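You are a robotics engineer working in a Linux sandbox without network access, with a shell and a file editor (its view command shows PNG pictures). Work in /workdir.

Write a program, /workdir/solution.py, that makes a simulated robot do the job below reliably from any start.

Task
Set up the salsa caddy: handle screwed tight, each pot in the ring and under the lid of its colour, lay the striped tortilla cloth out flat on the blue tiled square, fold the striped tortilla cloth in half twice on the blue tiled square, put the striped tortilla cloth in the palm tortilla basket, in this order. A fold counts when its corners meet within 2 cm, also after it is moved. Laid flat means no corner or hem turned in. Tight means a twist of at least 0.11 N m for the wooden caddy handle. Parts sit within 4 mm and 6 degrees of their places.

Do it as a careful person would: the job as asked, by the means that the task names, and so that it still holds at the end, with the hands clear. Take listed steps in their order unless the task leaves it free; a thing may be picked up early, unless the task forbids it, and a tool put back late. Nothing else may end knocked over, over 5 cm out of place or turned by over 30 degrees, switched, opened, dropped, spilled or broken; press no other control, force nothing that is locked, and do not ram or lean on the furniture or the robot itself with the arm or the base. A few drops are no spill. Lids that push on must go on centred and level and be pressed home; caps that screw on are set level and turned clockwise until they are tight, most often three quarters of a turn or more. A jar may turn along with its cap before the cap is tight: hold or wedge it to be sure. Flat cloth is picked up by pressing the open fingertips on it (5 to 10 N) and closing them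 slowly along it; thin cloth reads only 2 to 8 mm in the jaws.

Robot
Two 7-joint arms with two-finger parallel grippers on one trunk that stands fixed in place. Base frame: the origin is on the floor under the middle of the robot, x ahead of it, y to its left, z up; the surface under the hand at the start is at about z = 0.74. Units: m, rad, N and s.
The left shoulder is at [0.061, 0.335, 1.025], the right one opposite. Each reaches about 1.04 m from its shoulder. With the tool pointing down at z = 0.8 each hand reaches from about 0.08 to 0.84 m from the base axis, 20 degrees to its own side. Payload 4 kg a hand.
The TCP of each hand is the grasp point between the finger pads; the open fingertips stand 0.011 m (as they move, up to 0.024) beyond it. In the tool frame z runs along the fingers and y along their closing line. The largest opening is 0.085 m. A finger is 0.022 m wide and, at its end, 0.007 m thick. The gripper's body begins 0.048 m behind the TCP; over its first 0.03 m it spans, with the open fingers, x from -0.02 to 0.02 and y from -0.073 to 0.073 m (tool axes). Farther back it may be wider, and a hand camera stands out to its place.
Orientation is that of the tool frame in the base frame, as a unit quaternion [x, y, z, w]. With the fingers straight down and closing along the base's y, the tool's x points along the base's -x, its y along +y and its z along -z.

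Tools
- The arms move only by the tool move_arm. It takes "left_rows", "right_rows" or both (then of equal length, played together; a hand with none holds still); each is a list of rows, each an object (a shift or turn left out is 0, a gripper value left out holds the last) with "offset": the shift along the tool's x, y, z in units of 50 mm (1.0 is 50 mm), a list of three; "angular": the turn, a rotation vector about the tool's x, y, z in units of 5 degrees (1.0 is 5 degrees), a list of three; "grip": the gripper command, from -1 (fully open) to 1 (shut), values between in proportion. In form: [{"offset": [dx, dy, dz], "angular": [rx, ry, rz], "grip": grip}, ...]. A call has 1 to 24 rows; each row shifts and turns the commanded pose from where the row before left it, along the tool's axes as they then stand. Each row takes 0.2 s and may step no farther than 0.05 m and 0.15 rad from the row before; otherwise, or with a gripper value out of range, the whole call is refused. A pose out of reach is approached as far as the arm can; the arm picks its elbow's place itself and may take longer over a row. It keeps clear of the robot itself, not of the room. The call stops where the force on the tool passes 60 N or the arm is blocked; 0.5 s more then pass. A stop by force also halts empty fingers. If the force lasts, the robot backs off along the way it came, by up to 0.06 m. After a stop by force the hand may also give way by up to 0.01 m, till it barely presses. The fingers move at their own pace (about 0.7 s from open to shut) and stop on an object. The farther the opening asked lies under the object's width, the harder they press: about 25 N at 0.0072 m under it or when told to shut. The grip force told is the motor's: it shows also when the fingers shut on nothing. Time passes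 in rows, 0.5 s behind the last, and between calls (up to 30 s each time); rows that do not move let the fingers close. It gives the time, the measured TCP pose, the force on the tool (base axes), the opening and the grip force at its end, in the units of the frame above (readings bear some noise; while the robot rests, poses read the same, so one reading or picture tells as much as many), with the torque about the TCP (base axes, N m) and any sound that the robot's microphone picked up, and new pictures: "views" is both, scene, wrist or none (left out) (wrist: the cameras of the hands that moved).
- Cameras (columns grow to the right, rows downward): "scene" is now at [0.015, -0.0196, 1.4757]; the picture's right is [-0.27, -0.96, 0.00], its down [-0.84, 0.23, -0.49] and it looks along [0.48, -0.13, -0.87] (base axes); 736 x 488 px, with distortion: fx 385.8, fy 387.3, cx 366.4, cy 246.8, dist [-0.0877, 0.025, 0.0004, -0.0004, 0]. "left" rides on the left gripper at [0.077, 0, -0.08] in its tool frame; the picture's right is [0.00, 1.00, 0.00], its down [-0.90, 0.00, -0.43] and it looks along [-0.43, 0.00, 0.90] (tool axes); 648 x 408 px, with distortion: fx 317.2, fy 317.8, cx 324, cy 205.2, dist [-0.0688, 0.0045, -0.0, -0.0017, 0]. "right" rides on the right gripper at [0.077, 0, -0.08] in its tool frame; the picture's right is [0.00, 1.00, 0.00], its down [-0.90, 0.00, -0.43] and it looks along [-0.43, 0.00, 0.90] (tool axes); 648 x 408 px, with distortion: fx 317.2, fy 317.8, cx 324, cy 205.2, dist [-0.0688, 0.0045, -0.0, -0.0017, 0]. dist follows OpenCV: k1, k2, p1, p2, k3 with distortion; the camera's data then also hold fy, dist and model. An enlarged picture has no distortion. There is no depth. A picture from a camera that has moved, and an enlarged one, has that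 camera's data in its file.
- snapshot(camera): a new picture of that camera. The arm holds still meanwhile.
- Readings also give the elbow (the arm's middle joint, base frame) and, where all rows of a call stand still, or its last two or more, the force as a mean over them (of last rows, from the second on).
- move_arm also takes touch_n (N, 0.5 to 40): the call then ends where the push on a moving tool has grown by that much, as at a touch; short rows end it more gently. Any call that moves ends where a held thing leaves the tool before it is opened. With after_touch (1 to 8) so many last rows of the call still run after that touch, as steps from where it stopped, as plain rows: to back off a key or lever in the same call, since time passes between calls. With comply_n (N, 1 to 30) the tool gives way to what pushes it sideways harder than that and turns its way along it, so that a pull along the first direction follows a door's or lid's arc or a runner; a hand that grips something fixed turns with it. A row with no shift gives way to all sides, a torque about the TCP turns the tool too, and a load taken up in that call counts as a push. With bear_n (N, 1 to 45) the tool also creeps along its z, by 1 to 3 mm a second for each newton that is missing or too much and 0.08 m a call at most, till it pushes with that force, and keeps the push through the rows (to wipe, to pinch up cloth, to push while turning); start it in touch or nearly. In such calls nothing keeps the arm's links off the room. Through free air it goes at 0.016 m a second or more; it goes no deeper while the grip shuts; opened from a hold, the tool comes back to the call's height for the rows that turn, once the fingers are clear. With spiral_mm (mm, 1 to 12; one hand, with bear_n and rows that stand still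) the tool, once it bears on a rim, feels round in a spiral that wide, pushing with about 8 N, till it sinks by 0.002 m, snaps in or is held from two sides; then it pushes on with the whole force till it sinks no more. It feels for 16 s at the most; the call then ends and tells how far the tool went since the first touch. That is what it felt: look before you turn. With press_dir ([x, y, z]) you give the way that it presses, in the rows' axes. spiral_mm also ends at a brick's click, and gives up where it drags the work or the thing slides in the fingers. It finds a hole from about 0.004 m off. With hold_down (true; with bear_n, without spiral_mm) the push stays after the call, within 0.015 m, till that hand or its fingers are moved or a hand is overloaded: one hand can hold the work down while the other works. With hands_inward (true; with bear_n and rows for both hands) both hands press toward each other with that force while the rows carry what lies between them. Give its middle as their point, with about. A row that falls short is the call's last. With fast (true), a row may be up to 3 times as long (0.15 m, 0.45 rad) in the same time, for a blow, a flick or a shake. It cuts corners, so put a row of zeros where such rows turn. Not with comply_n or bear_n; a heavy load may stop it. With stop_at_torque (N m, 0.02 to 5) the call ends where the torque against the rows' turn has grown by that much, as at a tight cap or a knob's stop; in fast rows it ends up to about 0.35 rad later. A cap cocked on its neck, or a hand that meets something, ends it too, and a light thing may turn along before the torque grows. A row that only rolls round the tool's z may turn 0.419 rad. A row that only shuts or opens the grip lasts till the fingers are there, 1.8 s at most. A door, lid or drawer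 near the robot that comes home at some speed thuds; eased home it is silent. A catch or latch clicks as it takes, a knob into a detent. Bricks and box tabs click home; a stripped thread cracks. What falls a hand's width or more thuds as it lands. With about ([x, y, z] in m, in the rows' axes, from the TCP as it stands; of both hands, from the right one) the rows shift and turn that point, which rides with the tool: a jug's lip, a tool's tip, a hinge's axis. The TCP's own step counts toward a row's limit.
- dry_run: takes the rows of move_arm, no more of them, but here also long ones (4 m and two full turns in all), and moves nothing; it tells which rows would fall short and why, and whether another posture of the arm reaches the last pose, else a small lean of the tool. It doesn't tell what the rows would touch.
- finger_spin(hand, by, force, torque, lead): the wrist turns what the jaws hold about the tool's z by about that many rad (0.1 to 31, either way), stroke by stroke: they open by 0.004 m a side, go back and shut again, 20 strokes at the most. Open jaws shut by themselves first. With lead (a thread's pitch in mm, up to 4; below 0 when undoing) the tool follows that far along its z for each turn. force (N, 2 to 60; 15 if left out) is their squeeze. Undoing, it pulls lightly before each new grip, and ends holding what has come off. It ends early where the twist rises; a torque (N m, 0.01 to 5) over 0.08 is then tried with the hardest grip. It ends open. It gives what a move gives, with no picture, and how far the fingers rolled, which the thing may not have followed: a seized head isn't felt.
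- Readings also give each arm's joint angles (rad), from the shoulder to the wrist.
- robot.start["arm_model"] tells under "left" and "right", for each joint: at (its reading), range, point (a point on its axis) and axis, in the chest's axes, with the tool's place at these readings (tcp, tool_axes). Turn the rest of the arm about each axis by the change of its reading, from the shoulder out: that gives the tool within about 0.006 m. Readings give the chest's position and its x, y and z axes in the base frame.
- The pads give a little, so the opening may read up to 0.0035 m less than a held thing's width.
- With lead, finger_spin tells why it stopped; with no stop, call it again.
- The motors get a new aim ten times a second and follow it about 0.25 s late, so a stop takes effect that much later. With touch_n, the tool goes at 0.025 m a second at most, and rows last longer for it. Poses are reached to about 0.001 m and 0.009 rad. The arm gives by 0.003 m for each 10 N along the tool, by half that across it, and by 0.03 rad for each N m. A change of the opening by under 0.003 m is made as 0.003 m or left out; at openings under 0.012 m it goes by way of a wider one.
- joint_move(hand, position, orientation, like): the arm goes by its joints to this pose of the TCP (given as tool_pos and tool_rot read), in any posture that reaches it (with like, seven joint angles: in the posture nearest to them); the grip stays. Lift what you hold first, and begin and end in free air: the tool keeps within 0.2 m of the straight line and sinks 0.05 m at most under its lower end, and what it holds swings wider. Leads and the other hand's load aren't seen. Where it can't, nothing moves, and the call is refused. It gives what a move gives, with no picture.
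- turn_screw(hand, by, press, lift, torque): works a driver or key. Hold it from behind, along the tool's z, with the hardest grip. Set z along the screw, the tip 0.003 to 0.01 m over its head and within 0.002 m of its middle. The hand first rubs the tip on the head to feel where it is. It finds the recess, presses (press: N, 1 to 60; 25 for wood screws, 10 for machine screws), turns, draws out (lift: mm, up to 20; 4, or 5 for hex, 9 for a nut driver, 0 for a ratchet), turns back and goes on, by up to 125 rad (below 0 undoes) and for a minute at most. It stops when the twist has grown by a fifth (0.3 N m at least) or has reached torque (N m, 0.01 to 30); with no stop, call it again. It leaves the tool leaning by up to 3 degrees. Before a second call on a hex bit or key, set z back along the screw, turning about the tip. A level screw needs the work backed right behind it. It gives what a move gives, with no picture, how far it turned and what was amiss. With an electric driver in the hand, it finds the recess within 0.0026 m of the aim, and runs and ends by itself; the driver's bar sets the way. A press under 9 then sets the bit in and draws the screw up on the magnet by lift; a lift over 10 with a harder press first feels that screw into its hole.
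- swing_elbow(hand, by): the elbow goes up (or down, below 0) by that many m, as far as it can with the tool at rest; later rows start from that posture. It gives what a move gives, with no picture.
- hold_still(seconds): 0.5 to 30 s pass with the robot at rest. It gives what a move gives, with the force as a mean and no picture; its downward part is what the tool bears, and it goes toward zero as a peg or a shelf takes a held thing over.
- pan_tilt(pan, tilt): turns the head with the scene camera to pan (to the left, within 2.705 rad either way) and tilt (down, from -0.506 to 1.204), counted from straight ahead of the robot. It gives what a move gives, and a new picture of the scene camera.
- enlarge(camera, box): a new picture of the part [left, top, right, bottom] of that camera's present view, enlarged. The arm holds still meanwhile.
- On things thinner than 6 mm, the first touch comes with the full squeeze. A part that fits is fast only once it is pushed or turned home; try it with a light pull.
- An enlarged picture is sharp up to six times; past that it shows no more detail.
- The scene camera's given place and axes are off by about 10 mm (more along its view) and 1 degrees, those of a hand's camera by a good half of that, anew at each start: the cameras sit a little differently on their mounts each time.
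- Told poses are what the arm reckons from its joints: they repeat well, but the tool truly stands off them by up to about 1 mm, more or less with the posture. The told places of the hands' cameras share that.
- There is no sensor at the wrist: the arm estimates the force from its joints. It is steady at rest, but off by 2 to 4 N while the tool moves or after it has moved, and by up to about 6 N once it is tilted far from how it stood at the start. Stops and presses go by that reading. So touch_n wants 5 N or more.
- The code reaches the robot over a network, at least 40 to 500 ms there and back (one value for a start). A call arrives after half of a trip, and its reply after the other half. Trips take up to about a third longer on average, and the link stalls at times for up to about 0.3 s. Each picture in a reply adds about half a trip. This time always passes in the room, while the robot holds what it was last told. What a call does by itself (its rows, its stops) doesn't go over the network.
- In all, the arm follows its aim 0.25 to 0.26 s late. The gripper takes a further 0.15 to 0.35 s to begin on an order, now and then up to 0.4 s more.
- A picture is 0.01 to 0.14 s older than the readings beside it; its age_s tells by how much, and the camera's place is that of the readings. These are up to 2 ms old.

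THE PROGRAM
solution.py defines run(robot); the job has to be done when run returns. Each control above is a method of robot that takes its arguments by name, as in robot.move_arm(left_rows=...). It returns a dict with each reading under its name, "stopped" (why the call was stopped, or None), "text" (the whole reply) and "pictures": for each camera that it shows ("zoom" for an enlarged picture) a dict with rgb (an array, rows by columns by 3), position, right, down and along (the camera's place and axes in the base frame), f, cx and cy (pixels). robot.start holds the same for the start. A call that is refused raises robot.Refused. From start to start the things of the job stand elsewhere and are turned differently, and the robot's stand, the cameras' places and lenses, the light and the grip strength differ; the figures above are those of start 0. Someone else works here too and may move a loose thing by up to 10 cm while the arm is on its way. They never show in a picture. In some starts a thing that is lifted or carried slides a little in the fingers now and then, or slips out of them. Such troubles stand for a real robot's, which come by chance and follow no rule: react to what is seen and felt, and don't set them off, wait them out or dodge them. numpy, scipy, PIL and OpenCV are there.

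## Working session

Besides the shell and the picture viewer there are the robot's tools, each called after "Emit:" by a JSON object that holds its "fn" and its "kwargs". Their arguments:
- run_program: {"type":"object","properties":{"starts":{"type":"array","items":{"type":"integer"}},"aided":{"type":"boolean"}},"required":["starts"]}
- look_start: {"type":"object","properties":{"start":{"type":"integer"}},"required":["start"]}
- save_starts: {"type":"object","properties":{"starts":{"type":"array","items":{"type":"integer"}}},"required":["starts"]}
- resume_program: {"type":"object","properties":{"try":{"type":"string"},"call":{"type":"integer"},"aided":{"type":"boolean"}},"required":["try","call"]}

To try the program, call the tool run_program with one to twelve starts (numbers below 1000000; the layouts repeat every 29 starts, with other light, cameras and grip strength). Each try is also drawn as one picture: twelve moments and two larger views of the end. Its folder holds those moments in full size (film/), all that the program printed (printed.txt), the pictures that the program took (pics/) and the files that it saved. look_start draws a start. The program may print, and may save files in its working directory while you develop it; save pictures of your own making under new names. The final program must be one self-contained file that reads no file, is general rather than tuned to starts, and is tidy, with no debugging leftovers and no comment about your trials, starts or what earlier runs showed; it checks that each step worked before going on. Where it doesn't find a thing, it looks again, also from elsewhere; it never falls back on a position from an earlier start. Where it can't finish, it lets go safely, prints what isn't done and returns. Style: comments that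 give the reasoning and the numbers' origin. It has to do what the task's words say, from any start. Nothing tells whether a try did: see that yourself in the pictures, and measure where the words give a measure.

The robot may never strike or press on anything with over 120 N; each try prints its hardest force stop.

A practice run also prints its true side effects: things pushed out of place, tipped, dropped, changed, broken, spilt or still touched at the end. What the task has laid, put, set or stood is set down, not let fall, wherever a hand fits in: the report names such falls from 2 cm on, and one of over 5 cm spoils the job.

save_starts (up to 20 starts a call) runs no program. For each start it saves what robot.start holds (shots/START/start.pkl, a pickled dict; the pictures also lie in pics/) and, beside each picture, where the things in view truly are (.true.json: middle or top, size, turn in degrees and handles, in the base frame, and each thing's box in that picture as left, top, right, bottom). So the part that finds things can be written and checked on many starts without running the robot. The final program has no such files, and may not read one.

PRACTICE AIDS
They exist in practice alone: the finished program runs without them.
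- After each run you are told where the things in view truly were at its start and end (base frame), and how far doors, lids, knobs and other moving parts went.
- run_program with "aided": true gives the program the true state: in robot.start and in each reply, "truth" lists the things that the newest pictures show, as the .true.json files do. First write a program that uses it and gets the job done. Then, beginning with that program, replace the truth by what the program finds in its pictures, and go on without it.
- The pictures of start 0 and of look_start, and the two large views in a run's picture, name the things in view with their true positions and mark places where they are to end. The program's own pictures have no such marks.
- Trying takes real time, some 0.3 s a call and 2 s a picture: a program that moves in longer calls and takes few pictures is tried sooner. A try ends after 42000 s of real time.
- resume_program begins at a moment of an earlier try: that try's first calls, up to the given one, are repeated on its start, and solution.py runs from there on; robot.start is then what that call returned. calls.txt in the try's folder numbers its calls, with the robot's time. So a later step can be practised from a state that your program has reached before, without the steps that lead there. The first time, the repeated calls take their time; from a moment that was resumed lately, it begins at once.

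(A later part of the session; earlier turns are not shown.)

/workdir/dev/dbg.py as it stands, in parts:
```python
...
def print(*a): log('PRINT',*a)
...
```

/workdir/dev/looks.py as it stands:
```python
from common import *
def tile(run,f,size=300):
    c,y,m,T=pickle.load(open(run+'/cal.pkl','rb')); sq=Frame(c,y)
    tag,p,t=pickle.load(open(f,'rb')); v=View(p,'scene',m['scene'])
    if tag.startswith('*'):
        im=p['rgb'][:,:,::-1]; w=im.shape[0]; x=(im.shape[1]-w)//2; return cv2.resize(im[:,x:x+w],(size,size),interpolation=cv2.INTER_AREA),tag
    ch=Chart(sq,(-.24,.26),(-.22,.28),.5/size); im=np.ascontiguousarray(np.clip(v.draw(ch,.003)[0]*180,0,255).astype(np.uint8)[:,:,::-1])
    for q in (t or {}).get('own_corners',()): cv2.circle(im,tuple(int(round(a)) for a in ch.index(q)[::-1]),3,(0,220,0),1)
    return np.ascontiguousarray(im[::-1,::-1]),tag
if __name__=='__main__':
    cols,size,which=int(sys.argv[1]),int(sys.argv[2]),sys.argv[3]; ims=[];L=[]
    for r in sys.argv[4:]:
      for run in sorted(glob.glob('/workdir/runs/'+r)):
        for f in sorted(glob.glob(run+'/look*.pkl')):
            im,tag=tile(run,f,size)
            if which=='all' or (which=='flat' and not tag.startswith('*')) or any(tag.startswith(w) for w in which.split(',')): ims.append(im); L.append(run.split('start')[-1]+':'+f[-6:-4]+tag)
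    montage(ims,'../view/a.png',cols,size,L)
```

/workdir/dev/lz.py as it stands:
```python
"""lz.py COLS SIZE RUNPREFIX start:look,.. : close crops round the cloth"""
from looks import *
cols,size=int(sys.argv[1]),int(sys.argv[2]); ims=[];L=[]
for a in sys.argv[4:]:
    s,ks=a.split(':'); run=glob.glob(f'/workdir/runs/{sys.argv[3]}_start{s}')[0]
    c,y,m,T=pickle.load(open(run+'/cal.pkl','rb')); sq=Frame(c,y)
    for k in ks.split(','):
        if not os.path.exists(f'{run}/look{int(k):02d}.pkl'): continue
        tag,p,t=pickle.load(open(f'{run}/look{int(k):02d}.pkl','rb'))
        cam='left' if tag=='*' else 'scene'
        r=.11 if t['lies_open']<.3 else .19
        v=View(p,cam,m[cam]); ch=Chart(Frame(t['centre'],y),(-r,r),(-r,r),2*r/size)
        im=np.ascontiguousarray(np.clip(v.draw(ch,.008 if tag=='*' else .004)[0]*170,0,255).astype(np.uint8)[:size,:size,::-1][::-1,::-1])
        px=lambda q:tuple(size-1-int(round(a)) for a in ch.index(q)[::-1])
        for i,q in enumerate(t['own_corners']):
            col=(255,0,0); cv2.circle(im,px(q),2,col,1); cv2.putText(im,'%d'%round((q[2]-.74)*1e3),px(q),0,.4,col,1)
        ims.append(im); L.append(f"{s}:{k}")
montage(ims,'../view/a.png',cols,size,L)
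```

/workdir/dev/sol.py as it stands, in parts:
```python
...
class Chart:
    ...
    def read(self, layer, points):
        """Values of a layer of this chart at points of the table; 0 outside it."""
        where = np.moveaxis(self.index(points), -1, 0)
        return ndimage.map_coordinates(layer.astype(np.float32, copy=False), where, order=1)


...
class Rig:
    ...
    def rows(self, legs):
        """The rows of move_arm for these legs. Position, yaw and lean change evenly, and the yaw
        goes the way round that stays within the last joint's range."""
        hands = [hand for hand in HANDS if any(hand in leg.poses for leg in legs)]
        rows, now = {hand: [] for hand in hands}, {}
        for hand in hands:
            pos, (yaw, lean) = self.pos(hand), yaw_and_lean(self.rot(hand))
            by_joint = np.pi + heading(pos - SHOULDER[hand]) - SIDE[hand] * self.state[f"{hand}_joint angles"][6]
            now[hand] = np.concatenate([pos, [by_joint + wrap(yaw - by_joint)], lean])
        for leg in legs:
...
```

View /workdir/view/a.png

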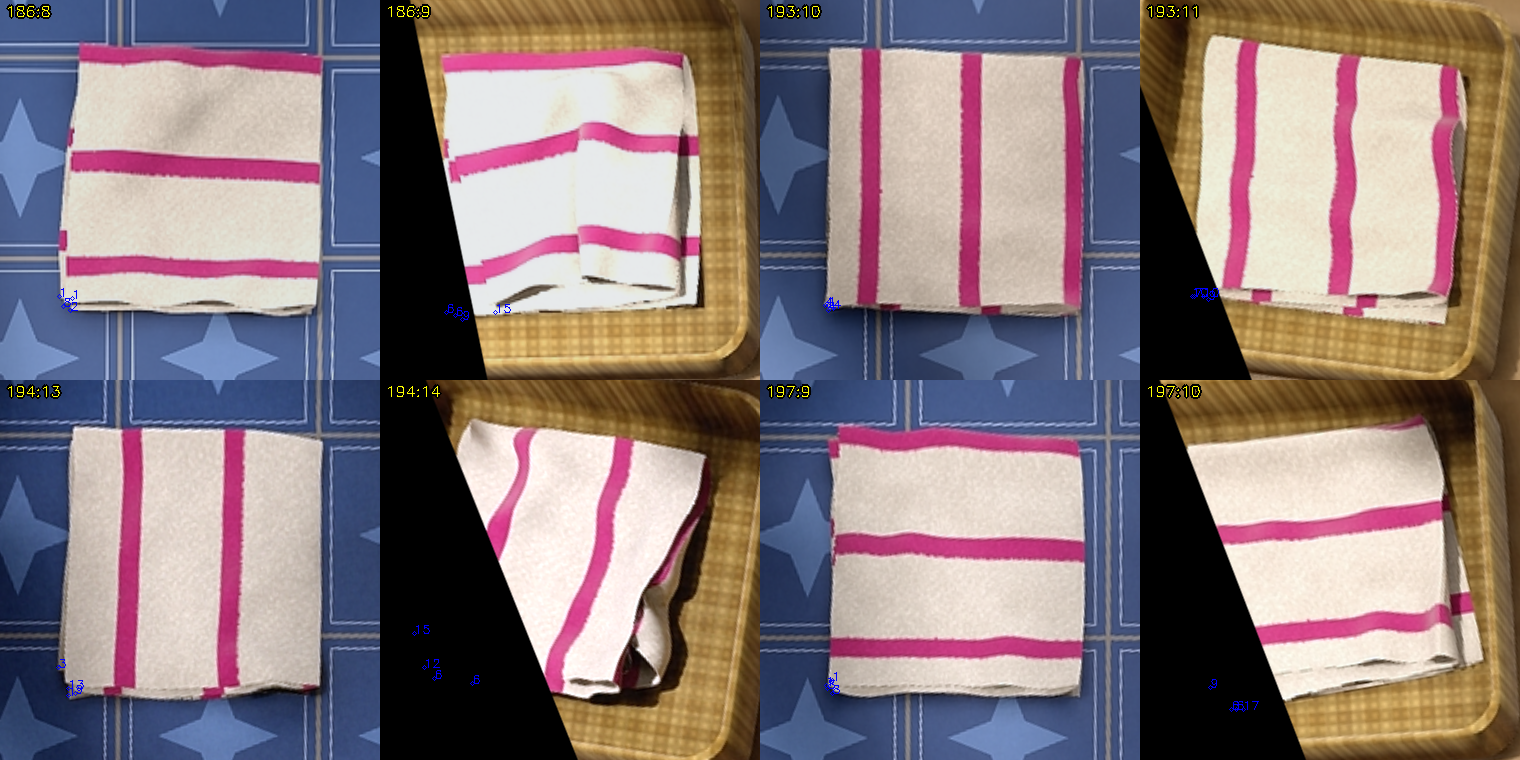

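```bash
cd /workdir/dev; python3 lz.py 4 380 093 186:10 193:12 194:15 197:11; cp ../view/a.png ../view/b.png; for s in 186 194 197; do echo == $s; grep -n "NOTE act F2" ../runs/093_start$s/out.txt | tail -1; awk '/NOTE act F2$/{f=1} f' ../runs/093_start$s/out.txt | sed -n '/NOTE basket/,/NOTE act F3$/p' | sed -E 's/Mz=[^ ]+ //g; s/q7=[^ ]+ e=\[[^]]*\]//g; s/move_arm //; s/real=[0-9]+//' | cut -c1-250; done
```

```text
== 186
454:NOTE act F2
NOTE basket 0.2291 [0.3254 0.2558] 0.0
NOTE pair [ 0.4673 -0.0634 -0.0422  0.0937  0.004   0.    ] (0, 0) 0.013
  #374 t=982.6   l[24] p=[0.4707, -0.0115, 0.7661] F=[1.6, -1.0, 1.4] o=0.048 g=0.1  r[24] p=[0.4651, -0.1166, 0.7673] F=[0.3, 0.0, 1.9] o=0.048 g=0.1   
  #375 t=984.4  {'bear_n': 8} l[4] p=[0.471, -0.0119, 0.7655] F=[1.2, 0.3, 9.1] o=0.0483 g=1.4  r[4] p=[0.4654, -0.115, 0.7645] F=[-0.4, -1.2, 7.7] o=0.0483 g=1.2   
  #376 t=986.0  {'bear_n': 8} l[4] p=[0.4713, -0.0119, 0.7656] F=[0.7, -0.2, 8.3] o=0.0483 g=1.3  r[4] p=[0.4655, -0.115, 0.7645] F=[-0.4, -1.3, 8.1] o=0.0483 g=1.1   
  #377 t=990.3  {'bear_n': 8} l[17] p=[0.4501, -0.0109, 0.7685] F=[2.5, -0.8, 9.4] o=0.0032 g=7.9  r[17] p=[0.445, -0.1147, 0.7675] F=[3.6, -1.0, 7.5] o=0.0045 g=10.5   
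NOTE pinch [0.0032, 0.0045] [7.9, 10.5]
  #378 snapshot left
PEEK [[-88, 89, 1], [-95, 81, 3], [-85, 87, 9], [-89, 83, 1]]
  #379 t=996.5   l[24] p=[0.3261, 0.1499, 0.9588] F=[1.7, -2.6, 0.7] o=0.0032 g=6.6  r[24] p=[0.3244, 0.044, 0.958] F=[1.1, -1.4, 0.6] o=0.0038 g=9.0   
  #380 t=998.9   l[8] p=[0.2072, 0.3096, 0.9589] F=[2.2, -1.1, 0.7] o=0.0032 g=7.2  r[8] p=[0.2079, 0.2031, 0.9588] F=[1.4, -0.5, 0.2] o=0.0038 g=8.5   
  #381 t=1000.3   l[3] p=[0.2075, 0.309, 0.9589] F=[2.0, -0.7, 1.3] o=0.0032 g=6.8  r[3] p=[0.2079, 0.2027, 0.9588] F=[1.0, -0.5, 0.5] o=0.0038 g=9.5   
NOTE lifted [0.0032, 0.0038]
  #382 snapshot left
PEEK [[-210, 403, 59], [-215, 388, 58], [-232, 368, 71], [-210, 396, 56]]
  #383 t=1005.1   l[17] p=[0.3918, 0.3082, 0.7765] F=[-0.6, -0.5, 1.1] o=0.0032 g=7.7  r[17] p=[0.3911, 0.2047, 0.7757] F=[0.2, -0.7, 0.5] o=0.0038 g=9.0   
  #384 t=1007.3   l[4] p=[0.3916, 0.3081, 0.7767] F=[-0.3, -0.4, 1.1] o=0.0224 g=0.2  r[4] p=[0.3913, 0.2044, 0.7755] F=[0.2, -0.7, 0.5] o=0.0221 g=0.2   
  #385 t=1008.5   l[1] p=[0.3921, 0.3085, 0.788] F=[1.4, -0.9, 0.7] o=0.0224 g=0.1  r[1] p=[0.3918, 0.2051, 0.7881] F=[-0.2, -1.5, -0.8] o=0.0221 g=0.0   
  #386 t=1010.7   l[7] p=[0.3909, 0.309, 0.9233] F=[1.8, -0.9, 0.6] o=0.0403 g=0.1  r[7] p=[0.3921, 0.2028, 0.9233] F=[0.9, 0.0, -0.3] o=0.04 g=0.2   
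  #387 t=1012.4   l[3] p=[0.3923, 0.3859, 0.9634] F=[0.0, -1.5, 0.2] o=0.0403 g=0.1  r[3] p=[0.3912, 0.1253, 0.9641] F=[0.6, 0.8, 0.0] o=0.04 g=0.1   
NOTE act F3
== 194
550:NOTE act F2
NOTE basket 0.2079 [0.39   0.3624] -0.1396
NOTE pair [ 0.5142  0.0387 -0.0261  0.0957  0.004   0.    ] (0, 3.141592653589793) 0.0117
  #444 t=1097.3   l[24] p=[0.5145, 0.094, 0.7767] F=[1.1, 0.1, -2.1] o=0.048 g=0.0  r[24] p=[0.5144, -0.0198, 0.7746] F=[0.4, -0.4, 0.5] o=0.0485 g=0.0   
  #445 t=1098.2   l[1] p=[0.5149, 0.0937, 0.7665] F=[1.4, -1.0, -0.3] o=0.048 g=0.1  r[1] p=[0.5151, -0.0192, 0.7653] F=[2.2, -1.5, 3.3] o=0.0487 g=0.1   
  #446 t=1099.7  {'bear_n': 8} l[4] p=[0.5153, 0.0918, 0.7652] F=[1.3, 0.6, 7.8] o=0.0485 g=2.2  r[4] p=[0.5149, -0.019, 0.765] F=[2.8, -2.4, 7.1] o=0.0487 g=0.9   
  #447 t=1101.2  {'bear_n': 8} l[4] p=[0.5151, 0.0919, 0.7652] F=[1.4, 0.2, 8.2] o=0.0485 g=2.3  r[4] p=[0.5148, -0.019, 0.765] F=[2.7, -2.7, 7.6] o=0.0487 g=1.0   
  #448 t=1105.3  {'bear_n': 8} l[17] p=[0.4968, 0.0931, 0.7683] F=[2.7, -1.3, 8.7] o=0.0029 g=18.6  r[17] p=[0.493, -0.0177, 0.7681] F=[3.3, 1.5, 7.2] o=0.0019 g=15.7   
NOTE pinch [0.0029, 0.0019] [18.6, 15.7]
  #449 snapshot left
PEEK [[-83, 90, 11], [-89, 84, 9], [-90, 88, 1], [-74, 94, 2]]
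  #450 t=1111.3   l[24] p=[0.3737, 0.285, 0.9583] F=[2.5, 0.0, -1.9] o=0.0029 g=18.5  r[24] p=[0.3642, 0.1722, 0.9575] F=[1.6, -0.3, 0.5] o=0.0019 g=15.6   
  #451 t=1114.2   l[7] p=[0.2811, 0.4319, 0.9608] F=[1.7, -1.6, -2.0] o=0.0029 g=18.3  r[7] p=[0.2663, 0.3192, 0.9598] F=[0.9, 0.0, 0.6] o=0.0019 g=15.4   
  #452 t=1115.5   l[3] p=[0.2811, 0.4319, 0.9608] F=[1.6, -1.3, -2.1] o=0.0029 g=18.2  r[3] p=[0.2663, 0.3192, 0.9596] F=[0.9, 0.1, 0.5] o=0.0019 g=15.4   
NOTE lifted [0.0029, 0.0019]
  #453 snapshot left
PEEK [[-251, 440, 108], [-197, 430, 63], [-181, 433, 61], [-181, 411, 63]]
  #454 t=1120.0   l[17] p=[0.4641, 0.4076, 0.7767] F=[1.5, -1.7, -0.4] o=0.0029 g=18.3  r[17] p=[0.4476, 0.2981, 0.7766] F=[0.4, 1.5, 1.0] o=0.0019 g=15.4   
  #455 t=1122.8   l[4] p=[0.4642, 0.4079, 0.7769] F=[1.8, 0.1, -0.8] o=0.0221 g=0.0  r[4] p=[0.4474, 0.2991, 0.7754] F=[-0.3, -0.5, 1.3] o=0.0221 g=0.0   
  #456 t=1124.0   l[2] p=[0.4626, 0.4048, 0.7885] F=[3.1, -0.2, -2.5] o=0.0221 g=0.0  r[2] p=[0.4472, 0.2958, 0.7858] F=[2.1, -0.9, 0.3] o=0.0221 g=0.0   
  #457 t=1126.1   l[7] p=[0.4625, 0.4078, 0.9229] F=[1.5, -0.6, -2.5] o=0.0401 g=0.0  r[7] p=[0.4471, 0.2961, 0.9221] F=[0.3, -0.1, 1.1] o=0.0401 g=0.1   
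  #458 t=1127.6   l[4] p=[0.4737, 0.4819, 0.9631] F=[0.2, 0.6, -2.2] o=0.0401 g=0.1  r[4] p=[0.4379, 0.2252, 0.964] F=[-0.8, -0.5, 0.6] o=0.0401 g=0.0   
NOTE act F3
== 197
462:NOTE act F2
NOTE basket 0.2264 [0.3852 0.3573] 0.0698
NOTE pair [ 0.5148  0.0534 -0.0514  0.0976  0.004   0.    ] (0, 0) 0.0137
  #379 t=958.5   l[24] p=[0.5155, 0.1077, 0.7778] F=[0.6, -1.3, -0.1] o=0.0484 g=0.0  r[24] p=[0.512, -0.001, 0.7775] F=[-0.4, 0.6, 0.0] o=0.0484 g=0.1   
  #380 t=959.5   l[1] p=[0.5159, 0.1076, 0.7671] F=[-0.2, -2.0, -1.0] o=0.0484 g=0.1  r[1] p=[0.5129, -0.0013, 0.7671] F=[-0.9, -0.1, 0.2] o=0.0484 g=0.1   
  #381 t=961.0  {'bear_n': 8} l[4] p=[0.5165, 0.1067, 0.765] F=[-1.1, 1.3, 8.4] o=0.0491 g=2.7  r[4] p=[0.5136, 0.0004, 0.7645] F=[-1.4, -1.5, 8.0] o=0.0488 g=1.3   
  #382 t=962.6  {'bear_n': 8} l[4] p=[0.5165, 0.1064, 0.765] F=[-0.9, 1.2, 7.4] o=0.0488 g=2.6  r[4] p=[0.5133, 0.0004, 0.7644] F=[-1.2, -1.4, 7.1] o=0.0488 g=1.5   
  #383 t=966.9  {'bear_n': 8} l[18] p=[0.4986, 0.1069, 0.7682] F=[1.9, -3.9, 10.2] o=0.0048 g=5.6  r[18] p=[0.4916, 0.002, 0.7671] F=[1.1, 0.4, 8.1] o=0.0029 g=19.2   
NOTE pinch [0.0048, 0.0029] [5.6, 19.2]
  #384 snapshot left
PEEK [[-85, 102, 1], [-90, 97, 9], [-84, 102, 7], [-82, 100, 1]]
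  #385 t=972.9   l[24] p=[0.3706, 0.2649, 0.9586] F=[0.1, -5.7, -0.2] o=0.0029 g=36.7  r[24] p=[0.3728, 0.1562, 0.9573] F=[-0.7, 3.3, -0.1] o=0.0029 g=18.6   
  #386 t=975.0   l[7] p=[0.263, 0.4022, 0.9602] F=[0.1, -5.8, -1.7] o=0.0029 g=36.9  r[7] p=[0.2709, 0.2931, 0.9578] F=[-1.3, 4.8, 0.3] o=0.0029 g=18.7   
  #387 t=976.4   l[3] p=[0.2635, 0.4025, 0.9594] F=[-0.5, -4.6, -1.6] o=0.0029 g=36.8  r[3] p=[0.2707, 0.2934, 0.9577] F=[-1.3, 4.5, 0.3] o=0.0029 g=18.8   
NOTE lifted [0.0029, 0.0029]
  #388 snapshot left
PEEK [[-206, 373, 58], [-220, 372, 60], [-222, 388, 81], [-200, 372, 57]]
  #389 t=981.4   l[19] p=[0.4475, 0.4169, 0.7759] F=[-1.2, -6.0, -0.3] o=0.0029 g=36.4  r[19] p=[0.4545, 0.311, 0.777] F=[-0.4, 4.2, 1.0] o=0.0029 g=18.8   
  #390 t=984.5   l[4] p=[0.4471, 0.416, 0.7762] F=[-0.1, -0.9, -1.3] o=0.0216 g=0.0  r[4] p=[0.4554, 0.3113, 0.7781] F=[0.0, -0.6, -0.1] o=0.0216 g=0.1   
  #391 t=985.7   l[2] p=[0.4478, 0.4176, 0.7886] F=[-0.4, -1.7, -2.1] o=0.0216 g=0.0  r[2] p=[0.4545, 0.3066, 0.7861] F=[-0.6, -0.6, -0.3] o=0.0216 g=0.0   
  #392 t=987.8   l[7] p=[0.4472, 0.4169, 0.923] F=[0.3, -0.5, -2.4] o=0.0396 g=0.1  r[7] p=[0.4537, 0.3089, 0.9219] F=[-0.8, -0.2, -1.0] o=0.0408 g=0.0   
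  #393 t=989.3   l[3] p=[0.4425, 0.4921, 0.9637] F=[-0.3, -0.5, -1.8] o=0.0396 g=0.0  r[3] p=[0.4595, 0.2321, 0.965] F=[-0.6, 0.7, -0.4] o=0.0408 g=0.0   
NOTE act F3
```

View /workdir/view/b.png

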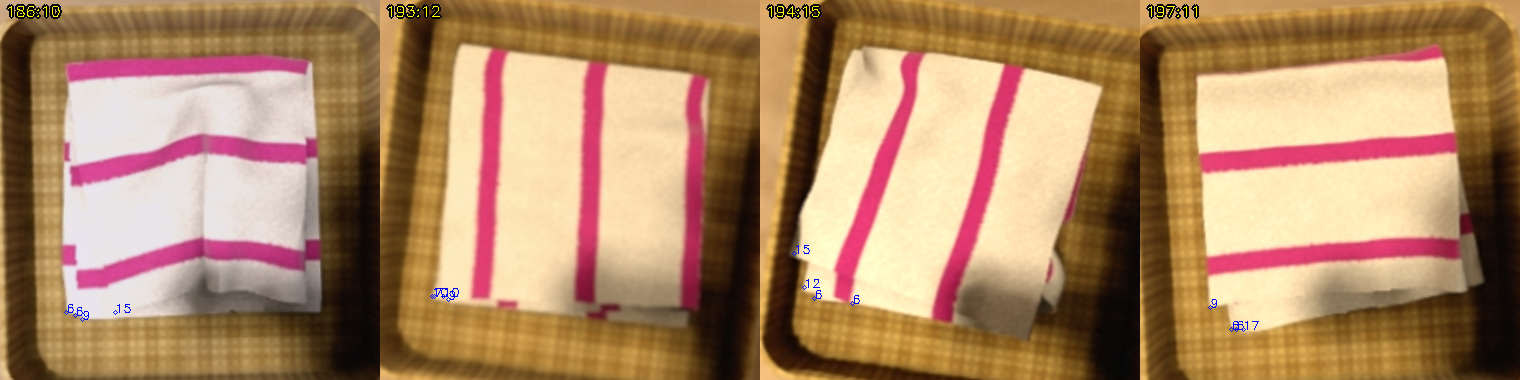

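```bash
cd /workdir/dev; for n in 098 099 100 101 102; do echo == $n; cat ../runs/${n}_start130/out.txt | grep -v "snapshot\|enlarge\|joint_move" | sed -E 's/Mz=[^ ]+ //g; s/q7=[^ ]+ e=\[[^]]*\]//g; s/move_arm //; s/real=[0-9]+//; s/ r\[[0-9]+\] p=[^F]*F=[^o]*/ r /' | grep "bear_n\|PEEK\|NOTE pinch\|NOTE lifted\|NOTE look\|NOTE act" | cut -c1-190; done
```

```text
== 098
NOTE look 1 open 0.50 sides [300. 144. 291. 148.] blunt [7. 5. 2. 1.] 0.51 [[120, 86, 1], [-161, -10, 1], [-168, -15, 6], [108, 88, 2]]
PEEK [[120, 87, 1], [-161, -10, 1], [-168, -15, 6], [108, 89, 2]]
  #9 t=279.1  {'bear_n': 8} l[4] p=[0.3937, 0.0619, 0.7651] F=[-1.0, 1.6, 8.1] o=0.0401 g=0.7  r o=0.0401 g=1.5   
  #10 t=285.6  {'bear_n': 8} l[15] p=[0.3926, 0.0621, 0.767] F=[-1.3, -0.2, 8.2] o=0.0031 g=44.9  r o=0.0024 g=44.7   
NOTE pinch [0.0031, 0.0024] [44.9, 44.7]
PEEK [[100, 87, 1], [-146, -4, 1], [-148, -4, 7], [81, 88, 1]]
PEEK [[100, 87, 1], [-146, -4, 1], [-148, -4, 7], [81, 88, 1]]
PEEK [[82, 91, 1], [-146, -4, 1], [-148, -3, 7], [68, 90, 2]]
PEEK [[67, 82, 1], [-121, 7, 1], [-123, 7, 7], [52, 81, 2]]
NOTE lifted [0.0024, 0.0024]
PEEK [[-252, 87, 37], [-264, 80, 43], [-272, 86, 48], [-241, 97, 60]]
NOTE act F2
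NOTE look 2 open 0.26 sides [153. 154. 150. 143.] blunt [ 2. 11. 10.  4.] 0.26 [[-94, 89, 1], [-93, 82, 3], [-92, 89, 10], [-72, 99, 1]]
NOTE act END 27
== 099
NOTE look 1 open 0.50 sides [300. 144. 291. 148.] blunt [7. 5. 2. 1.] 0.51 [[120, 86, 1], [-161, -10, 1], [-168, -15, 6], [108, 88, 2]]
  #8 t=278.8  {'bear_n': 8} l[4] p=[0.3942, 0.0617, 0.7642] F=[-0.5, 1.1, 8.8] o=0.0439 g=1.5  r o=0.0445 g=1.6   
PEEK [[120, 87, 1], [-160, -10, 1], [-167, -15, 6], [108, 89, 2]]
  #10 t=280.6  {'bear_n': 8} l[2] p=[0.3949, 0.0617, 0.7654] F=[0.4, -0.2, 7.7] o=0.036 g=1.5  r o=0.036 g=1.4   
PEEK [[117, 88, 1], [-155, -9, 1], [-162, -15, 6], [105, 89, 2]]
  #12 t=282.5  {'bear_n': 8} l[2] p=[0.3952, 0.0614, 0.7663] F=[0.5, 0.5, 8.2] o=0.0275 g=0.9  r o=0.0275 g=1.3   
PEEK [[113, 87, 1], [-151, -9, 1], [-158, -15, 6], [102, 88, 2]]
  #14 t=284.7  {'bear_n': 8} l[2] p=[0.3956, 0.0619, 0.7667] F=[0.2, 0.2, 7.8] o=0.0201 g=0.3  r o=0.019 g=0.9   
PEEK [[110, 86, 1], [-150, -10, 1], [-154, -12, 7], [99, 86, 2]]
  #16 t=286.5  {'bear_n': 8} l[2] p=[0.3957, 0.0615, 0.7671] F=[0.2, 0.6, 7.8] o=0.0116 g=2.8  r o=0.0116 g=1.2   
PEEK [[104, 84, 1], [-146, -9, 1], [-150, -9, 7], [92, 84, 2]]
PEEK [[103, 85, 1], [-147, -9, 1], [-150, -10, 7], [91, 85, 2]]
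PEEK [[99, 85, 1], [-146, -7, 1], [-149, -7, 7], [84, 86, 2]]
NOTE lifted [0.0037, 0.0031]
PEEK [[-238, 86, 35], [-255, 79, 40], [-264, 81, 43], [-238, 96, 56]]
NOTE act F2
NOTE look 2 open 0.26 sides [156. 156. 148. 144.] blunt [ 3. 11.  8.  2.] 0.27 [[-94, 90, 1], [-93, 81, 5], [-92, 83, 11], [-76, 98, 1]]
NOTE act END 24
== 100
NOTE look 1 open 0.98 sides [290. 291. 288. 289.] blunt [1. 3. 5. 4.] 0.98 [[143, 164, 1], [143, -127, 1], [-144, -138, 6], [-149, 159, 1]]
NOTE act S5:14x
NOTE act S5:14
  #8 t=229.7  {'bear_n': 9} l[4] p=[0.2874, 0.1669, 0.7649] F=[-0.6, 0.6, 7.7] o=0.0044 g=0.1  r o=0.0054 g=0.4   
  #9 t=231.1  {'bear_n': 9} l[4] p=[0.2874, 0.1669, 0.7649] F=[0.1, -0.1, 10.0] o=0.0044 g=0.0  r o=0.0054 g=0.0   
  #10 t=233.1  {'bear_n': 9} l[7] p=[0.2815, 0.1735, 0.7652] F=[0.8, -0.6, 7.6] o=0.0044 g=0.0  r o=0.0054 g=0.0   
NOTE look 2 open 0.97 sides [289. 287. 290. 293.] blunt [1. 3. 2. 5.] 0.98 [[145, 160, 1], [148, -134, 1], [-141, -134, 6], [-148, 160, 1]]
NOTE act S4:14
  #19 t=248.8  {'bear_n': 9} l[4] p=[0.5521, 0.1819, 0.7645] F=[-2.3, -2.3, 8.3] o=0.0048 g=0.0  r o=0.0048 g=0.0   
  #20 t=250.2  {'bear_n': 9} l[4] p=[0.5521, 0.1819, 0.7645] F=[-2.3, -2.6, 9.3] o=0.0048 g=0.1  r o=0.0048 g=0.2   
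  #21 t=251.4  {'bear_n': 9} l[2] p=[0.5589, 0.1884, 0.7646] F=[-0.2, -1.5, 8.1] o=0.0048 g=0.1  r o=0.0048 g=0.1   
NOTE look 3 open 0.98 sides [292. 288. 289. 294.] blunt [2. 2. 1. 5.] 0.98 [[151, 167, 1], [150, -127, 1], [-141, -134, 5], [-145, 160, 1]]
  #29 t=268.4  {'bear_n': 8} l[4] p=[0.4167, 0.167, 0.7631] F=[-1.0, -0.1, 7.2] o=0.0401 g=1.4  r o=0.0405 g=0.7   
  #30 t=269.8  {'bear_n': 8} l[4] p=[0.4167, 0.167, 0.7631] F=[-1.2, -0.1, 7.6] o=0.0401 g=1.2  r o=0.0405 g=1.5   
  #31 t=273.4  {'bear_n': 8} l[7] p=[0.4167, 0.166, 0.7648] F=[-0.7, -2.1, 6.0] o=0.0119 g=0.6  r o=0.0112 g=0.2   
NOTE pinch [0.0017, 0.0017] [44.9, 44.8]
PEEK [[135, 167, 1], [132, -128, 1], [-126, -135, 5], [-127, 162, 1]]
NOTE lifted [0.0017, 0.0017]
PEEK [[-247, 191, 43], [-258, -100, 42], [-270, -108, 45], [-248, 181, 46]]
NOTE act F1
NOTE look 4 open 0.50 sides [297. 146. 289. 147.] blunt [3. 4. 3. 0.] 0.51 [[113, 93, 1], [-164, -12, 1], [-169, -13, 5], [107, 90, 4]]
  #47 t=315.8  {'bear_n': 8} l[4] p=[0.3875, 0.0598, 0.7642] F=[-0.2, -0.3, 7.4] o=0.0439 g=1.5  r o=0.0439 g=2.0   
  #48 t=317.2  {'bear_n': 8} l[4] p=[0.3876, 0.0598, 0.7642] F=[-0.2, 0.1, 8.1] o=0.0439 g=1.2  r o=0.0439 g=1.7   
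  #49 t=319.5  {'bear_n': 8} l[8] p=[0.3885, 0.0595, 0.7668] F=[-2.4, -0.1, 6.9] o=0.0119 g=1.7  r o=0.0119 g=1.7   
NOTE pinch [0.002, 0.0024] [45.0, 44.8]
PEEK [[118, 72, 1], [-147, -4, 1], [-150, -6, 5], [100, 74, 3]]
NOTE lifted [0.002, 0.0024]
PEEK [[-235, 12, -1], [-252, 18, 9], [-262, 81, 43], [-229, 79, 44]]
NOTE act F2
NOTE look 5 open 0.28 sides [103. 196. 229. 148.] blunt [ 4.  1. 58.  7.] 0.28 [[-139, -11, 1], [-121, -21, 20], [-92, 77, 7], [-84, 86, 1]]
NOTE act END 115
== 101
NOTE look 1 open 0.50 sides [297. 145. 288. 147.] blunt [3. 4. 2. 0.] 0.51 [[113, 93, 1], [-164, -12, 1], [-169, -13, 5], [107, 90, 4]]
  #8 t=318.6  {'bear_n': 6} l[4] p=[0.3908, 0.056, 0.7623] F=[-0.8, 0.9, 2.8] o=0.0721 g=0.1  r o=0.0728 g=0.4   
  #9 t=320.5  {'bear_n': 6} l[4] p=[0.3908, 0.0548, 0.7584] F=[0.3, 0.2, 2.6] o=0.0721 g=0.7  r o=0.0728 g=2.6   
  #10 t=321.9  {'bear_n': 6} l[4] p=[0.3909, 0.0548, 0.7582] F=[-0.5, 0.5, 5.6] o=0.0721 g=1.1  r o=0.0728 g=2.2   
PEEK [[113, 94, 1], [-164, -12, 1], [-169, -13, 5], [107, 91, 4]]
  #12 t=324.3  {'bear_n': 6} l[3] p=[0.3916, 0.0543, 0.7615] F=[-1.0, -1.0, 6.5] o=0.0595 g=0.8  r o=0.0609 g=3.1   
PEEK [[107, 91, 1], [-158, -9, 1], [-163, -11, 5], [102, 89, 4]]
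  #14 t=326.9  {'bear_n': 6} l[4] p=[0.3912, 0.0549, 0.7643] F=[-0.8, -0.1, 6.9] o=0.0439 g=1.1  r o=0.0445 g=1.4   
PEEK [[101, 88, 1], [-151, -6, 1], [-156, -8, 5], [95, 85, 4]]
  #16 t=329.0  {'bear_n': 6} l[4] p=[0.3913, 0.0552, 0.7661] F=[0.2, -0.3, 6.5] o=0.0279 g=1.3  r o=0.0275 g=1.2   
PEEK [[93, 85, 1], [-143, -4, 1], [-148, -5, 5], [88, 83, 4]]
NOTE act END 259
== 102
NOTE look 1 open 0.50 sides [297. 145. 289. 146.] blunt [3. 4. 2. 0.] 0.51 [[113, 93, 1], [-164, -12, 1], [-169, -13, 5], [107, 90, 4]]
  #8 t=319.4  {'bear_n': 6.5} l[4] p=[0.3891, 0.0601, 0.758] F=[-0.5, 0.7, 7.9] o=0.0724 g=2.1  r o=0.0728 g=1.5   
  #9 t=324.6  {'bear_n': 6.5} l[11] p=[0.3882, 0.0605, 0.7662] F=[-2.2, -1.1, 7.7] o=0.0275 g=1.5  r o=0.0275 g=1.6   
PEEK [[96, 85, 1], [-145, -4, 1], [-150, -5, 5], [89, 84, 4]]
PEEK [[89, 91, 1], [-138, -7, 1], [-139, -4, 6], [72, 90, 3]]
PEEK [[89, 91, 1], [-138, -7, 1], [-139, -4, 6], [72, 90, 3]]
NOTE pinch [0.0031, 0.0031] [7.0, 8.2]
PEEK [[89, 91, 1], [-138, -7, 1], [-139, -4, 6], [72, 90, 3]]
NOTE lifted [0.0031, 0.0031]
PEEK [[-240, 78, 33], [-250, 67, 39], [-251, 78, 48], [-240, 83, 50]]
NOTE act F2
NOTE look 2 open 0.26 sides [161. 149. 147. 144.] blunt [4. 7. 5. 8.] 0.25 [[-95, 78, 1], [-92, 73, 7], [-85, 83, 10], [-80, 83, 1]]
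NOTE act END 17
```

```bash
cd /workdir/dev; cat > f2.py <<'E'
"""fold 2: layers before, pinch, hanging, after"""
import sys,glob,re,numpy as np
gap=lambda c:np.linalg.norm(c[:,None]-c,axis=2).max()
for g in sys.argv[1:]:
  for run in sorted(glob.glob('/workdir/runs/'+g)):
    prev=None;pin=None;pk=None;op=None
    try: L=open(run+'/out.txt').read().split('\n')
    except: continue
    for l in L:
        if l.startswith('NOTE lifted'): pin=[round(x*1e3,1) for x in eval(re.search(r'\[.*?\]',l).group(0))]
        if l.startswith('NOTE pinch'): pp=re.sub(r'0\.00(\d)(\d?)',r'\1.\2',l[11:]).replace(',','')
        if l.startswith('NOTE pair'): op=None
        if 'bear_n' in l and op is None: op=round(1e3*float(re.search(r' o=([\d.]+)',l).group(1)))
        if l.startswith('PEEK'): pk=np.array(eval(l[5:]))
        if l.startswith('NOTE look'):
            m=re.search(r'([\d.]+) (\[\[.*\]\])',l)
            if not m: continue
            c=np.array(eval(m.group(2))); o=float(m.group(1))
            ps=re.search(r'sides.*?blunt \[.*?\]',l); ps=re.sub(r'[. ]+',' ',ps.group(0)).replace('sides ','').replace('blunt ','') if ps else ''
            if prev is not None and .47<po<.54 and o<.33 and pin:
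                far=np.argsort(-prev[:,0]); A,D=sorted(far[:2],key=lambda i:prev[i,2]); B,C=far[2:]
                if (A-B)%2==0: B,C=C,B
                if prev[A,2]+prev[B,2]>prev[C,2]+prev[D,2]: A,B,C,D=D,C,B,A
                ax=(prev[A]+prev[D]-prev[B]-prev[C])[:2].astype(float); ax/=np.linalg.norm(ax); R=np.array([ax,[-ax[1],ax[0]]])
                if np.linalg.norm(prev[A]-prev[D])<30 and np.linalg.norm(prev[B]-prev[C])<30:
                    print(run[14:].replace('_start',':'),'miss',(R@(prev[D]-prev[A])[:2]).round().astype(int),(R@(prev[C]-prev[B])[:2]).round().astype(int),'o',op,pp,pin,'hang',pk[[A,B,C,D],2] if pk is not None else '',' '.join('(%d,%d,%d)'%(*(p[:2]-c[A,:2]),p[2]) for p in c[[B,C,D]]),'gap %d'%gap(c),ps)
            prev=c;po=o;pin=None;pk=None
E
python3 f2.py '06*' '07*' '08*' '09*' '10*' | cut -c1-220
```

```text
066:100 miss [-4  5] [2 4] o 40 [2.7 3.6] [45.4 11.5] [2.7, 3.6] hang  (-1,2,2) (-2,0,4) (11,3,1) gap 13 [153 149 152 147 ] [4 4 7 3 ]
066:110 miss [-1 -5] [-4 -4] o 41 [2. 2.3] [26.7 28.5] [2.0, 2.3] hang  (-21,-11,3) (-52,-100,19) (-16,-106,3) gap 114 [149 187 178 140 ] [ 6 10 38 2 ]
066:90 miss [-1 -5] [-3 -3] o 40 [3.2 3.2] [16.3 14.4] [2.9, 3.2] hang  (-11,-4,6) (-13,-2,5) (-9,-4,4) gap 13 [151 150 155 148 ] [6 4 5 5 ]
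066:91 miss [-5  3] [-5  5] o 40 [2.9 2.9] [7.3 24.0] [2.4, 2.9] hang  (-2,-3,2) (-2,0,5) (22,5,1) gap 25 [160 147 156 148 ] [5 3 5 3 ]
066:91 miss [-5  8] [-3  2] o 40 [2.9 3.2] [7.2 23.9] [2.9, 2.9] hang  (0,-5,2) (-9,-5,1) (17,3,2) gap 27 [155 156 153 143 ] [ 3 10 5 4 ]
066:93 miss [-7 13] [-5  3] o 40 [2.4 2.8] [30.8 31.2] [2.4, 2.8] hang  (1,0,4) (16,13,1) (17,9,1) gap 20 [158 154 148 146 ] [ 4 16 4 3 ]
066:97 miss [3 4] [7 3] o 40 [2.8 3.6] [43.9 14.7] [2.8, 3.2] hang  (-5,3,1) (1,2,14) (13,6,1) gap 18 [154 146 152 145 ] [3 4 4 4 ]
066:99 miss [3 2] [3 4] o 40 [3.4 2.7] [20.8 20.5] [3.4, 2.3] hang  (-5,6,2) (-2,5,5) (5,-2,1) gap 12 [153 146 153 144 ] [2 3 5 4 ]
073:130 miss [-10  -6] [-5 -5] o 62 [3.1 2.4] [31.0 45.2] [2.7, 2.4] hang [45 50 49 45] (-12,-9,2) (-12,-6,1) (-2,-12,2) gap 15 [147 156 152 143 ] [6 8 6 8 ]
073:132 miss [2 2] [5 5] o 62 [3.2 2.7] [23.0 22.8] [3.2, 2.7] hang [24 46 46 52] (11,25,1) (13,22,9) (39,35,3) gap 52 [162 156 152 142 ] [ 5 16 4 9 ]
073:140 miss [  8 -10] [ 6 -3] o 61 [2.9 3.2] [33.9 10.1] [2.9, 3.2] hang [49 39 40 43] (-34,-12,1) (-28,-13,1) (-19,-5,1) gap 36 [154 154 154 147 ] [ 7 10 3 12 ]
078:132 miss [2 2] [5 5] o 41 [3.2 3.2] [9.0 22.9] [2.7, 2.3] hang [39 39 39 35] (0,6,1) (2,0,11) (6,4,1) gap 11 [151 149 153 147 ] [4 2 3 5 ]
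079:174 miss [  7 -28] [9 3] o 41 [8.1 2.8] [30.0 30.1] [2.8, 2.8] hang [29 27 55 31] (-4,-4,3) (19,9,10) (-3,-27,1) gap 43 [153 162 155 142 ] [ 4 11 13 1 ]
079:175 miss [7 8] [ 9 17] o 41 [4.4 2.3] [26.0 26.0] [3.2, 2.0] hang [32 33 52 40] (-4,8,2) (13,22,3) (18,20,1) gap 26 [158 154 147 144 ] [ 4 15 17 4 ]
079:178 miss [-6 23] [-8 -8] o 41 [2.9 4.] [18.6 6.2] [2.9, 4.0] hang [40 57 35 32] (4,72,3) (-16,56,12) (-17,61,1) gap 72 [163 152 153 142 ] [ 8 12 11 3 ]
079:179 miss [-12   9] [-2  1] o 42 [3.2 3.2] [13.2 27.9] [2.0, 2.9] hang [36 29 47 52] (-6,-7,1) (4,4,1) (19,7,1) gap 28 [170 145 152 151 ] [ 2 11 9 0 ]
079:180 miss [  8 -25] [13  5] o 42 [9.2 4.4] [23.1 4.5] [2.7, 2.1] hang [26 27 49 21] (-1,-24,4) (22,-9,7) (-3,-16,1) gap 27 [159 148 151 153 ] [5 6 5 8 ]
079:181 miss [-8 14] [-3  2] o 40 [2.4 3.2] [23.9 12.3] [2.4, 2.7] hang [40 38 43 41] (-3,0,4) (-2,-1,5) (22,-13,0) gap 28 [153 146 154 143 ] [2 4 6 2 ]
079:183 miss [4 5] [5 5] o 41 [1.6 3.2] [39.8 6.7] [1.6, 3.2] hang [  1 -17  33  34] (-71,1,5) (-17,102,1) (-13,103,1) gap 117 [120 243 258 141 ] [ 3 2 100 1 ]
079:184 miss [ 1 -2] [ -8 -12] o 41 [3.2 4.4] [11.3 18.8] [2.3, 2.3] hang [39 64 58 31] (10,16,5) (8,14,4) (-18,-10,7) gap 38 [162 164 149 142 ] [ 1 26 7 3 ]
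085:130 miss [-10  -6] [-5 -5] o 41 [2.4 2.4] [15.3 28.4] [2.4, 2.4] hang [40 41 32 30] (-4,-6,7) (-10,-7,1) (-10,-14,1) gap 17 [157 151 149 144 ] [ 3 9 10 3 ]
087:130 miss [6 2] [9 0] o 40 [4.1 4.1] [8.9 8.8] [2.0, 1.7] hang [42 27 37 46] (-28,35,1) (-14,30,1) (-35,5,9) gap 44 [149 179 157 138 ] [ 4 4 20 9 ]
091:130 miss [6 2] [8 1] o 57 [4.4 3.1] [6.8 15.0] [2.4, 2.7] hang [40 32 55 57] (-1,6,1) (21,8,1) (13,12,9) gap 23 [154 152 153 142 ] [ 6 11 8 4 ]
092:130 miss [-4  1] [-3  1] o 46 [2.4 2.7] [44.7 21.4] [2.4, 2.7] hang [30 34 39 35] (1,1,3) (0,0,10) (7,-1,1) gap 11 [152 151 153 141 ] [2 4 7 4 ]
093:186 miss [-2  3] [-2 -2] o 40 [2.6 2.9] [36.6 9.4] [1.9, 2.9] hang [41 38 46 37] (-8,-6,2) (-6,-2,8) (-1,-7,1) gap 10 [153 152 148 140 ] [3 9 4 3 ]
093:187 miss [-15   4] [-7 -1] o 46 [3.2 2.4] [8.5 39.8] [2.4, 2.4] hang [25 26 38 46] (-3,-16,3) (2,0,5) (16,8,1) gap 30 [160 158 149 142 ] [ 2 11 6 2 ]
093:189 miss [-6 -1] [1 0] o 41 [3. 3.] [9.7 13.9] [2.2, 3.0] hang [29 31 41 40] (2,5,6) (6,13,10) (2,-5,1) gap 20 [150 162 158 144 ] [ 5 8 11 3 ]
093:191 miss [-4  0] [-1  2] o 46 [2.4 2.4] [17.7 35.8] [2.1, 2.4] hang [28 29 40 36] (-3,-13,3) (8,6,1) (12,-1,1) gap 22 [161 156 147 137 ] [ 5 11 4 1 ]
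093:193 miss [-4  2] [2 2] o 46 [3.1 4.1] [11.1 6.3] [2.9, 3.6] hang [34 32 37 34] (-2,-5,4) (-3,-2,4) (0,-2,1) gap 5 [150 147 151 145 ] [1 3 6 2 ]
093:194 miss [11 -3] [4 0] o 46 [8.4 3.6] [28.9 6.1] [2.9, 3.6] hang [48 40 32 31] (-12,-6,13) (-15,-10,9) (-16,-6,1) gap 19 [156 152 149 142 ] [2 8 3 2 ]
093:195 miss [-1  3] [  6 -20] o 46 [2.7 5.6] [42.6 6.5] [2.4, 2.0] hang [31 31 40 47] (-6,-6,1) (2,-26,13) (18,12,1) gap 42 [156 163 146 138 ] [ 2 16 11 3 ]
093:196 miss [-11   1] [-5 -1] o 41 [2.3 2.3] [27.1 13.8] [2.1, 2.1] hang [26 24 42 45] (-7,-21,2) (1,-14,11) (16,0,1) gap 31 [165 168 150 136 ] [ 3 9 11 6 ]
093:197 miss [ 3 -4] [0 0] o 41 [2.3 2.3] [28.7 36.5] [2.3, 2.3] hang [34 33 44 39] (-5,-3,8) (-2,0,8) (3,-3,1) gap 10 [154 145 148 144 ] [4 4 4 5 ]
095:130 miss [-12   5] [-7 -2] o 40 [2.] [18.4] [2.0, 2.7] hang [-2  6 45 42] (10,-5,17) (39,62,6) (41,66,1) gap 79 [197 170 147 139 ] [ 3 50 5 1 ]
096:130 miss [-6  0] [-6  0] o 40 [3.1] [14.5] [2.7, 2.7] hang [37 41 50 59] (-1,-11,7) (2,-10,11) (16,1,1) gap 21 [156 148 149 143 ] [3 5 4 7 ]
097:130 miss [-11   6] [-8 -2] o 40 [2. 3.1] [12.5 16.9] [2.0, 3.1] hang [-5  5 45 45] (5,3,10) (44,107,7) (48,85,1) gap 115 [116 240 248 142 ] [ 6 1 95 0 ]
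098:130 miss [-11   6] [-8 -2] o 40 [3.1 2.4] [44.9 44.7] [2.4, 2.4] hang [37 43 48 60] (1,-7,3) (2,0,10) (22,10,1) gap 27 [153 154 150 143 ] [ 2 11 10 4 ]
099:130 miss [-11   6] [-8 -2] o 44 [3.1 2.4] [44.9 44.7] [3.7, 3.1] hang [35 40 43 56] (1,-9,5) (2,-7,11) (18,8,1) gap 24 [156 156 148 144 ] [ 3 11 8 2 ]
100:130 miss [-7 -1] [-5  1] o 44 [2. 2.4] [45.0 44.8] [2.0, 2.4] hang [-1  9 43 44] (18,-10,20) (47,88,7) (55,97,1) gap 114 [103 196 229 148 ] [ 4 1 58 7 ]
102:130 miss [-7 -1] [-5  1] o 72 [3.1 3.1] [7.0 8.2] [3.1, 3.1] hang [33 39 48 50] (3,-5,7) (10,5,10) (15,5,1) gap 16 [161 149 147 144 ] [4 7 5 8 ]
```

```bash
cd /workdir/dev; sed -n '/^def press/,/^def check_hold/p' src_092/55_grip.py; grep -n "DOUBLE" src_092/*.py; sed -n '/def fold_second/,$p' src_092/60_cloth.py; echo ======; sed -n '/^def press/,/^def check_hold/p' src_099/55_grip.py; cat v5.py; ls ../runs/100_start130; sed -n '/^def pinch/,/^def check_hold/p' ../runs/100_start130/*.py 2>/dev/null | head -40
```

```text
def press(rig, hands, force=7):
    """Bear on the table with the fingertips; the push takes a second or two to build up."""
    for _ in range(5):
        rig.move(Leg(dict.fromkeys(hands), rows=4), bear_n=force)
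        if min(rig.force(hand)[2] for hand in hands) > force - 2:
            return


def level_with(rig, poses):
    """The poses, at the height at which the hands now bear on the table."""
    return {hand: (np.append(pos[:2], rig.pos(hand)[2]), rot) for hand, (pos, rot) in poses.items()}


def pinch(rig, goals, force=7):
    """Press on the cloth and close slowly along it, while the hands slide to their goals.
    Returns whether every hand has got some of it."""
    hands = list(goals)
    press(rig, hands, force)
    goals = level_with(rig, goals)
    for _ in range(3):
        width = max(rig.opening(hand) for hand in hands)
        try:
            rig.move(Leg(goals, opening=(width, 0), rows=width / 0.0041 + 0.1),
                     Leg(dict.fromkeys(hands), rows=5), bear_n=force)       # the squeeze lags by up to a second
            break
        except Slipped:     # a heap that gives way between the fingers is reported so too
            pass
    note("pinch", [rig.opening(hand) for hand in hands], [rig.state[hand + "_finger_force"] for hand in hands])
    return min(rig.opening(hand) for hand in hands) > HELD


def check_hold(rig, hands):
src_092/55_grip.py:5:DOUBLE = 0.0022             # a ridge of one layer reads 0.0015 to 0.0021, one of two layers more
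src_092/60_cloth.py:324:                for wider, least in ((0, DOUBLE), (0.005, DOUBLE), (0.01, HELD)):
    def fold_second(self, sheet, wider, least):
        """The left side is the open one. The lower layer gets into the pinch there only if that is
        far in, and pressed hard."""
        left, right = sheet.corners[[0, 1]].mean(axis=0), sheet.corners[[2, 3]].mean(axis=0)
        start = station(left + 0.036 * unit(right - left), right + 0.016 * unit(left - right))
        return self.carry_doubled(start, [(self.spot, FOLD_OVER_EDGE)], 16, PINCH + wider, least)

    def put_away(self, sheet, wider, least):
        """Take the packet by its last fold. The inner fingers stay in place while the outer ones
        push the fold up against them, so that the layers don't slide on each other. They take
        0.032 m of it, since the inner layer's fold may lie 0.015 m short of the outer one's."""
        self.look_at_basket()
        left, _, _, right = sheet.corners
        across, opening = unit(left - right), 0.048 + wider
        start = station(left - 0.028 * across, right + 0.018 * across)
        start[:2] -= (opening / 2 - 0.016) * toward(start[2])
        return self.carry_doubled(start, [(self.basket.frame, LAY_IN_BASKET)], 8, opening, least,
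                                  (0.002 - opening / 2) * toward(start[2]))

    def do(self):
        """The three steps. A missed pinch leaves the cloth as it was, and is tried again with wider
        jaws; in the end a thin one is taken too, and the next look decides."""
        try:
            sheet = self.flatten()
            for folds, step in enumerate((self.fold_first, self.fold_second, self.put_away)):
                for wider, least in ((0, DOUBLE), (0.005, DOUBLE), (0.01, HELD)):
                    if not self.lies_with(sheet, folds):
                        raise Trouble(f"the cloth does not lie true after {folds} folds")
                    carried = step(sheet, wider, least)
                    note("act", "F%d%s" % (folds + 1, "" if carried else "x"))
                    sheet = self.look()
                    note_sheet(self, sheet)
                    if carried:
                        break
            if not self.lies_in_basket():
                raise Trouble("the cloth is not seen folded in the basket")
        except Trouble:
            self.recover()
            raise


======
def press(rig, hands, force=7):
    """Bear on the table with the fingertips; the push takes a second or two to build up."""
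    for _ in range(5):
        rig.move(Leg(dict.fromkeys(hands), rows=4), bear_n=force)
        if min(rig.force(hand)[2] for hand in hands) > force - 2:
            return


def level_with(rig, poses):
    """The poses, at the height at which the hands now bear on the table."""
    return {hand: (np.append(pos[:2], rig.pos(hand)[2]), rot) for hand, (pos, rot) in poses.items()}


def pinch(rig, goals, force=7):
    """Press on the cloth and close slowly along it, while the hands slide to their goals.
    Returns whether every hand has got some of it."""
    hands = list(goals)
    press(rig, hands, force)
    goals = level_with(rig, goals)
    for _ in range(3):
        width = max(rig.opening(hand) for hand in hands)
        try:
            rig.move(Leg(goals, opening=(width, 0), rows=width / 0.0041 + 0.1),
                     Leg(dict.fromkeys(hands), rows=5), bear_n=force)       # the squeeze lags by up to a second
            break
        except Slipped:     # a heap that gives way between the fingers is reported so too
            pass
    note("pinch", [rig.opening(hand) for hand in hands], [rig.state[hand + "_finger_force"] for hand in hands])
    return min(rig.opening(hand) for hand in hands) > HELD


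def check_hold(rig, hands):
PEEK=True
def run(robot):
    rig,sq=resumed(robot)
    try:
        c=ClothJob(rig,sq,np.array(TRUTH['stone caddy base']['centre'][:2])); c.do(); log('NOTE DONE')
    except Exception: log(_tb.format_exc())
    o=own(); log('NOTE act END %.0f'%(1e3*np.linalg.norm(o[:,None]-o,axis=2).max()))
cal.pkl
calls.txt
film
film.png
log.pkl
look01.pkl
look02.pkl
look03.pkl
look04.pkl
look05.pkl
out.txt
pics
printed.txt
solution.py
def pinch(rig, goals, force=7):
    """Press on the cloth and close slowly along it, while the hands slide to their goals. For the
    last 0.012 m the press is eased, or the cloth would climb up outside the fingers. The jaws shut
    in two steps, since they squeeze less the wider they stand when they first meet the ridge.
    Returns whether every hand has got some cloth."""
    hands = list(goals)
    press(rig, hands, force)
    goals = level_with(rig, goals)
    for _ in range(3):
        with contextlib.suppress(Slipped):      # a heap that gives way between the fingers is reported so too
            width = min(rig.opening(hand) for hand in hands)
            if width > 0.016:
                rig.move(Leg(goals, opening=(width, 0.012), rows=(width - 0.012) / 0.0042), bear_n=force)
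            rig.move(*(Leg({hand: rig.shifted(hand, rise * UP) for hand in hands}, opening=opening, rows=rows)
                       for rise, opening, rows in ((0.0025, None, 1), (0.0035, 0.005, 3), (0.005, 0, 4))))
            break
    note("pinch", [rig.opening(hand) for hand in hands], [rig.state[hand + "_finger_force"] for hand in hands])
    return min(rig.opening(hand) for hand in hands) > HELD


def check_hold(rig, hands):
```

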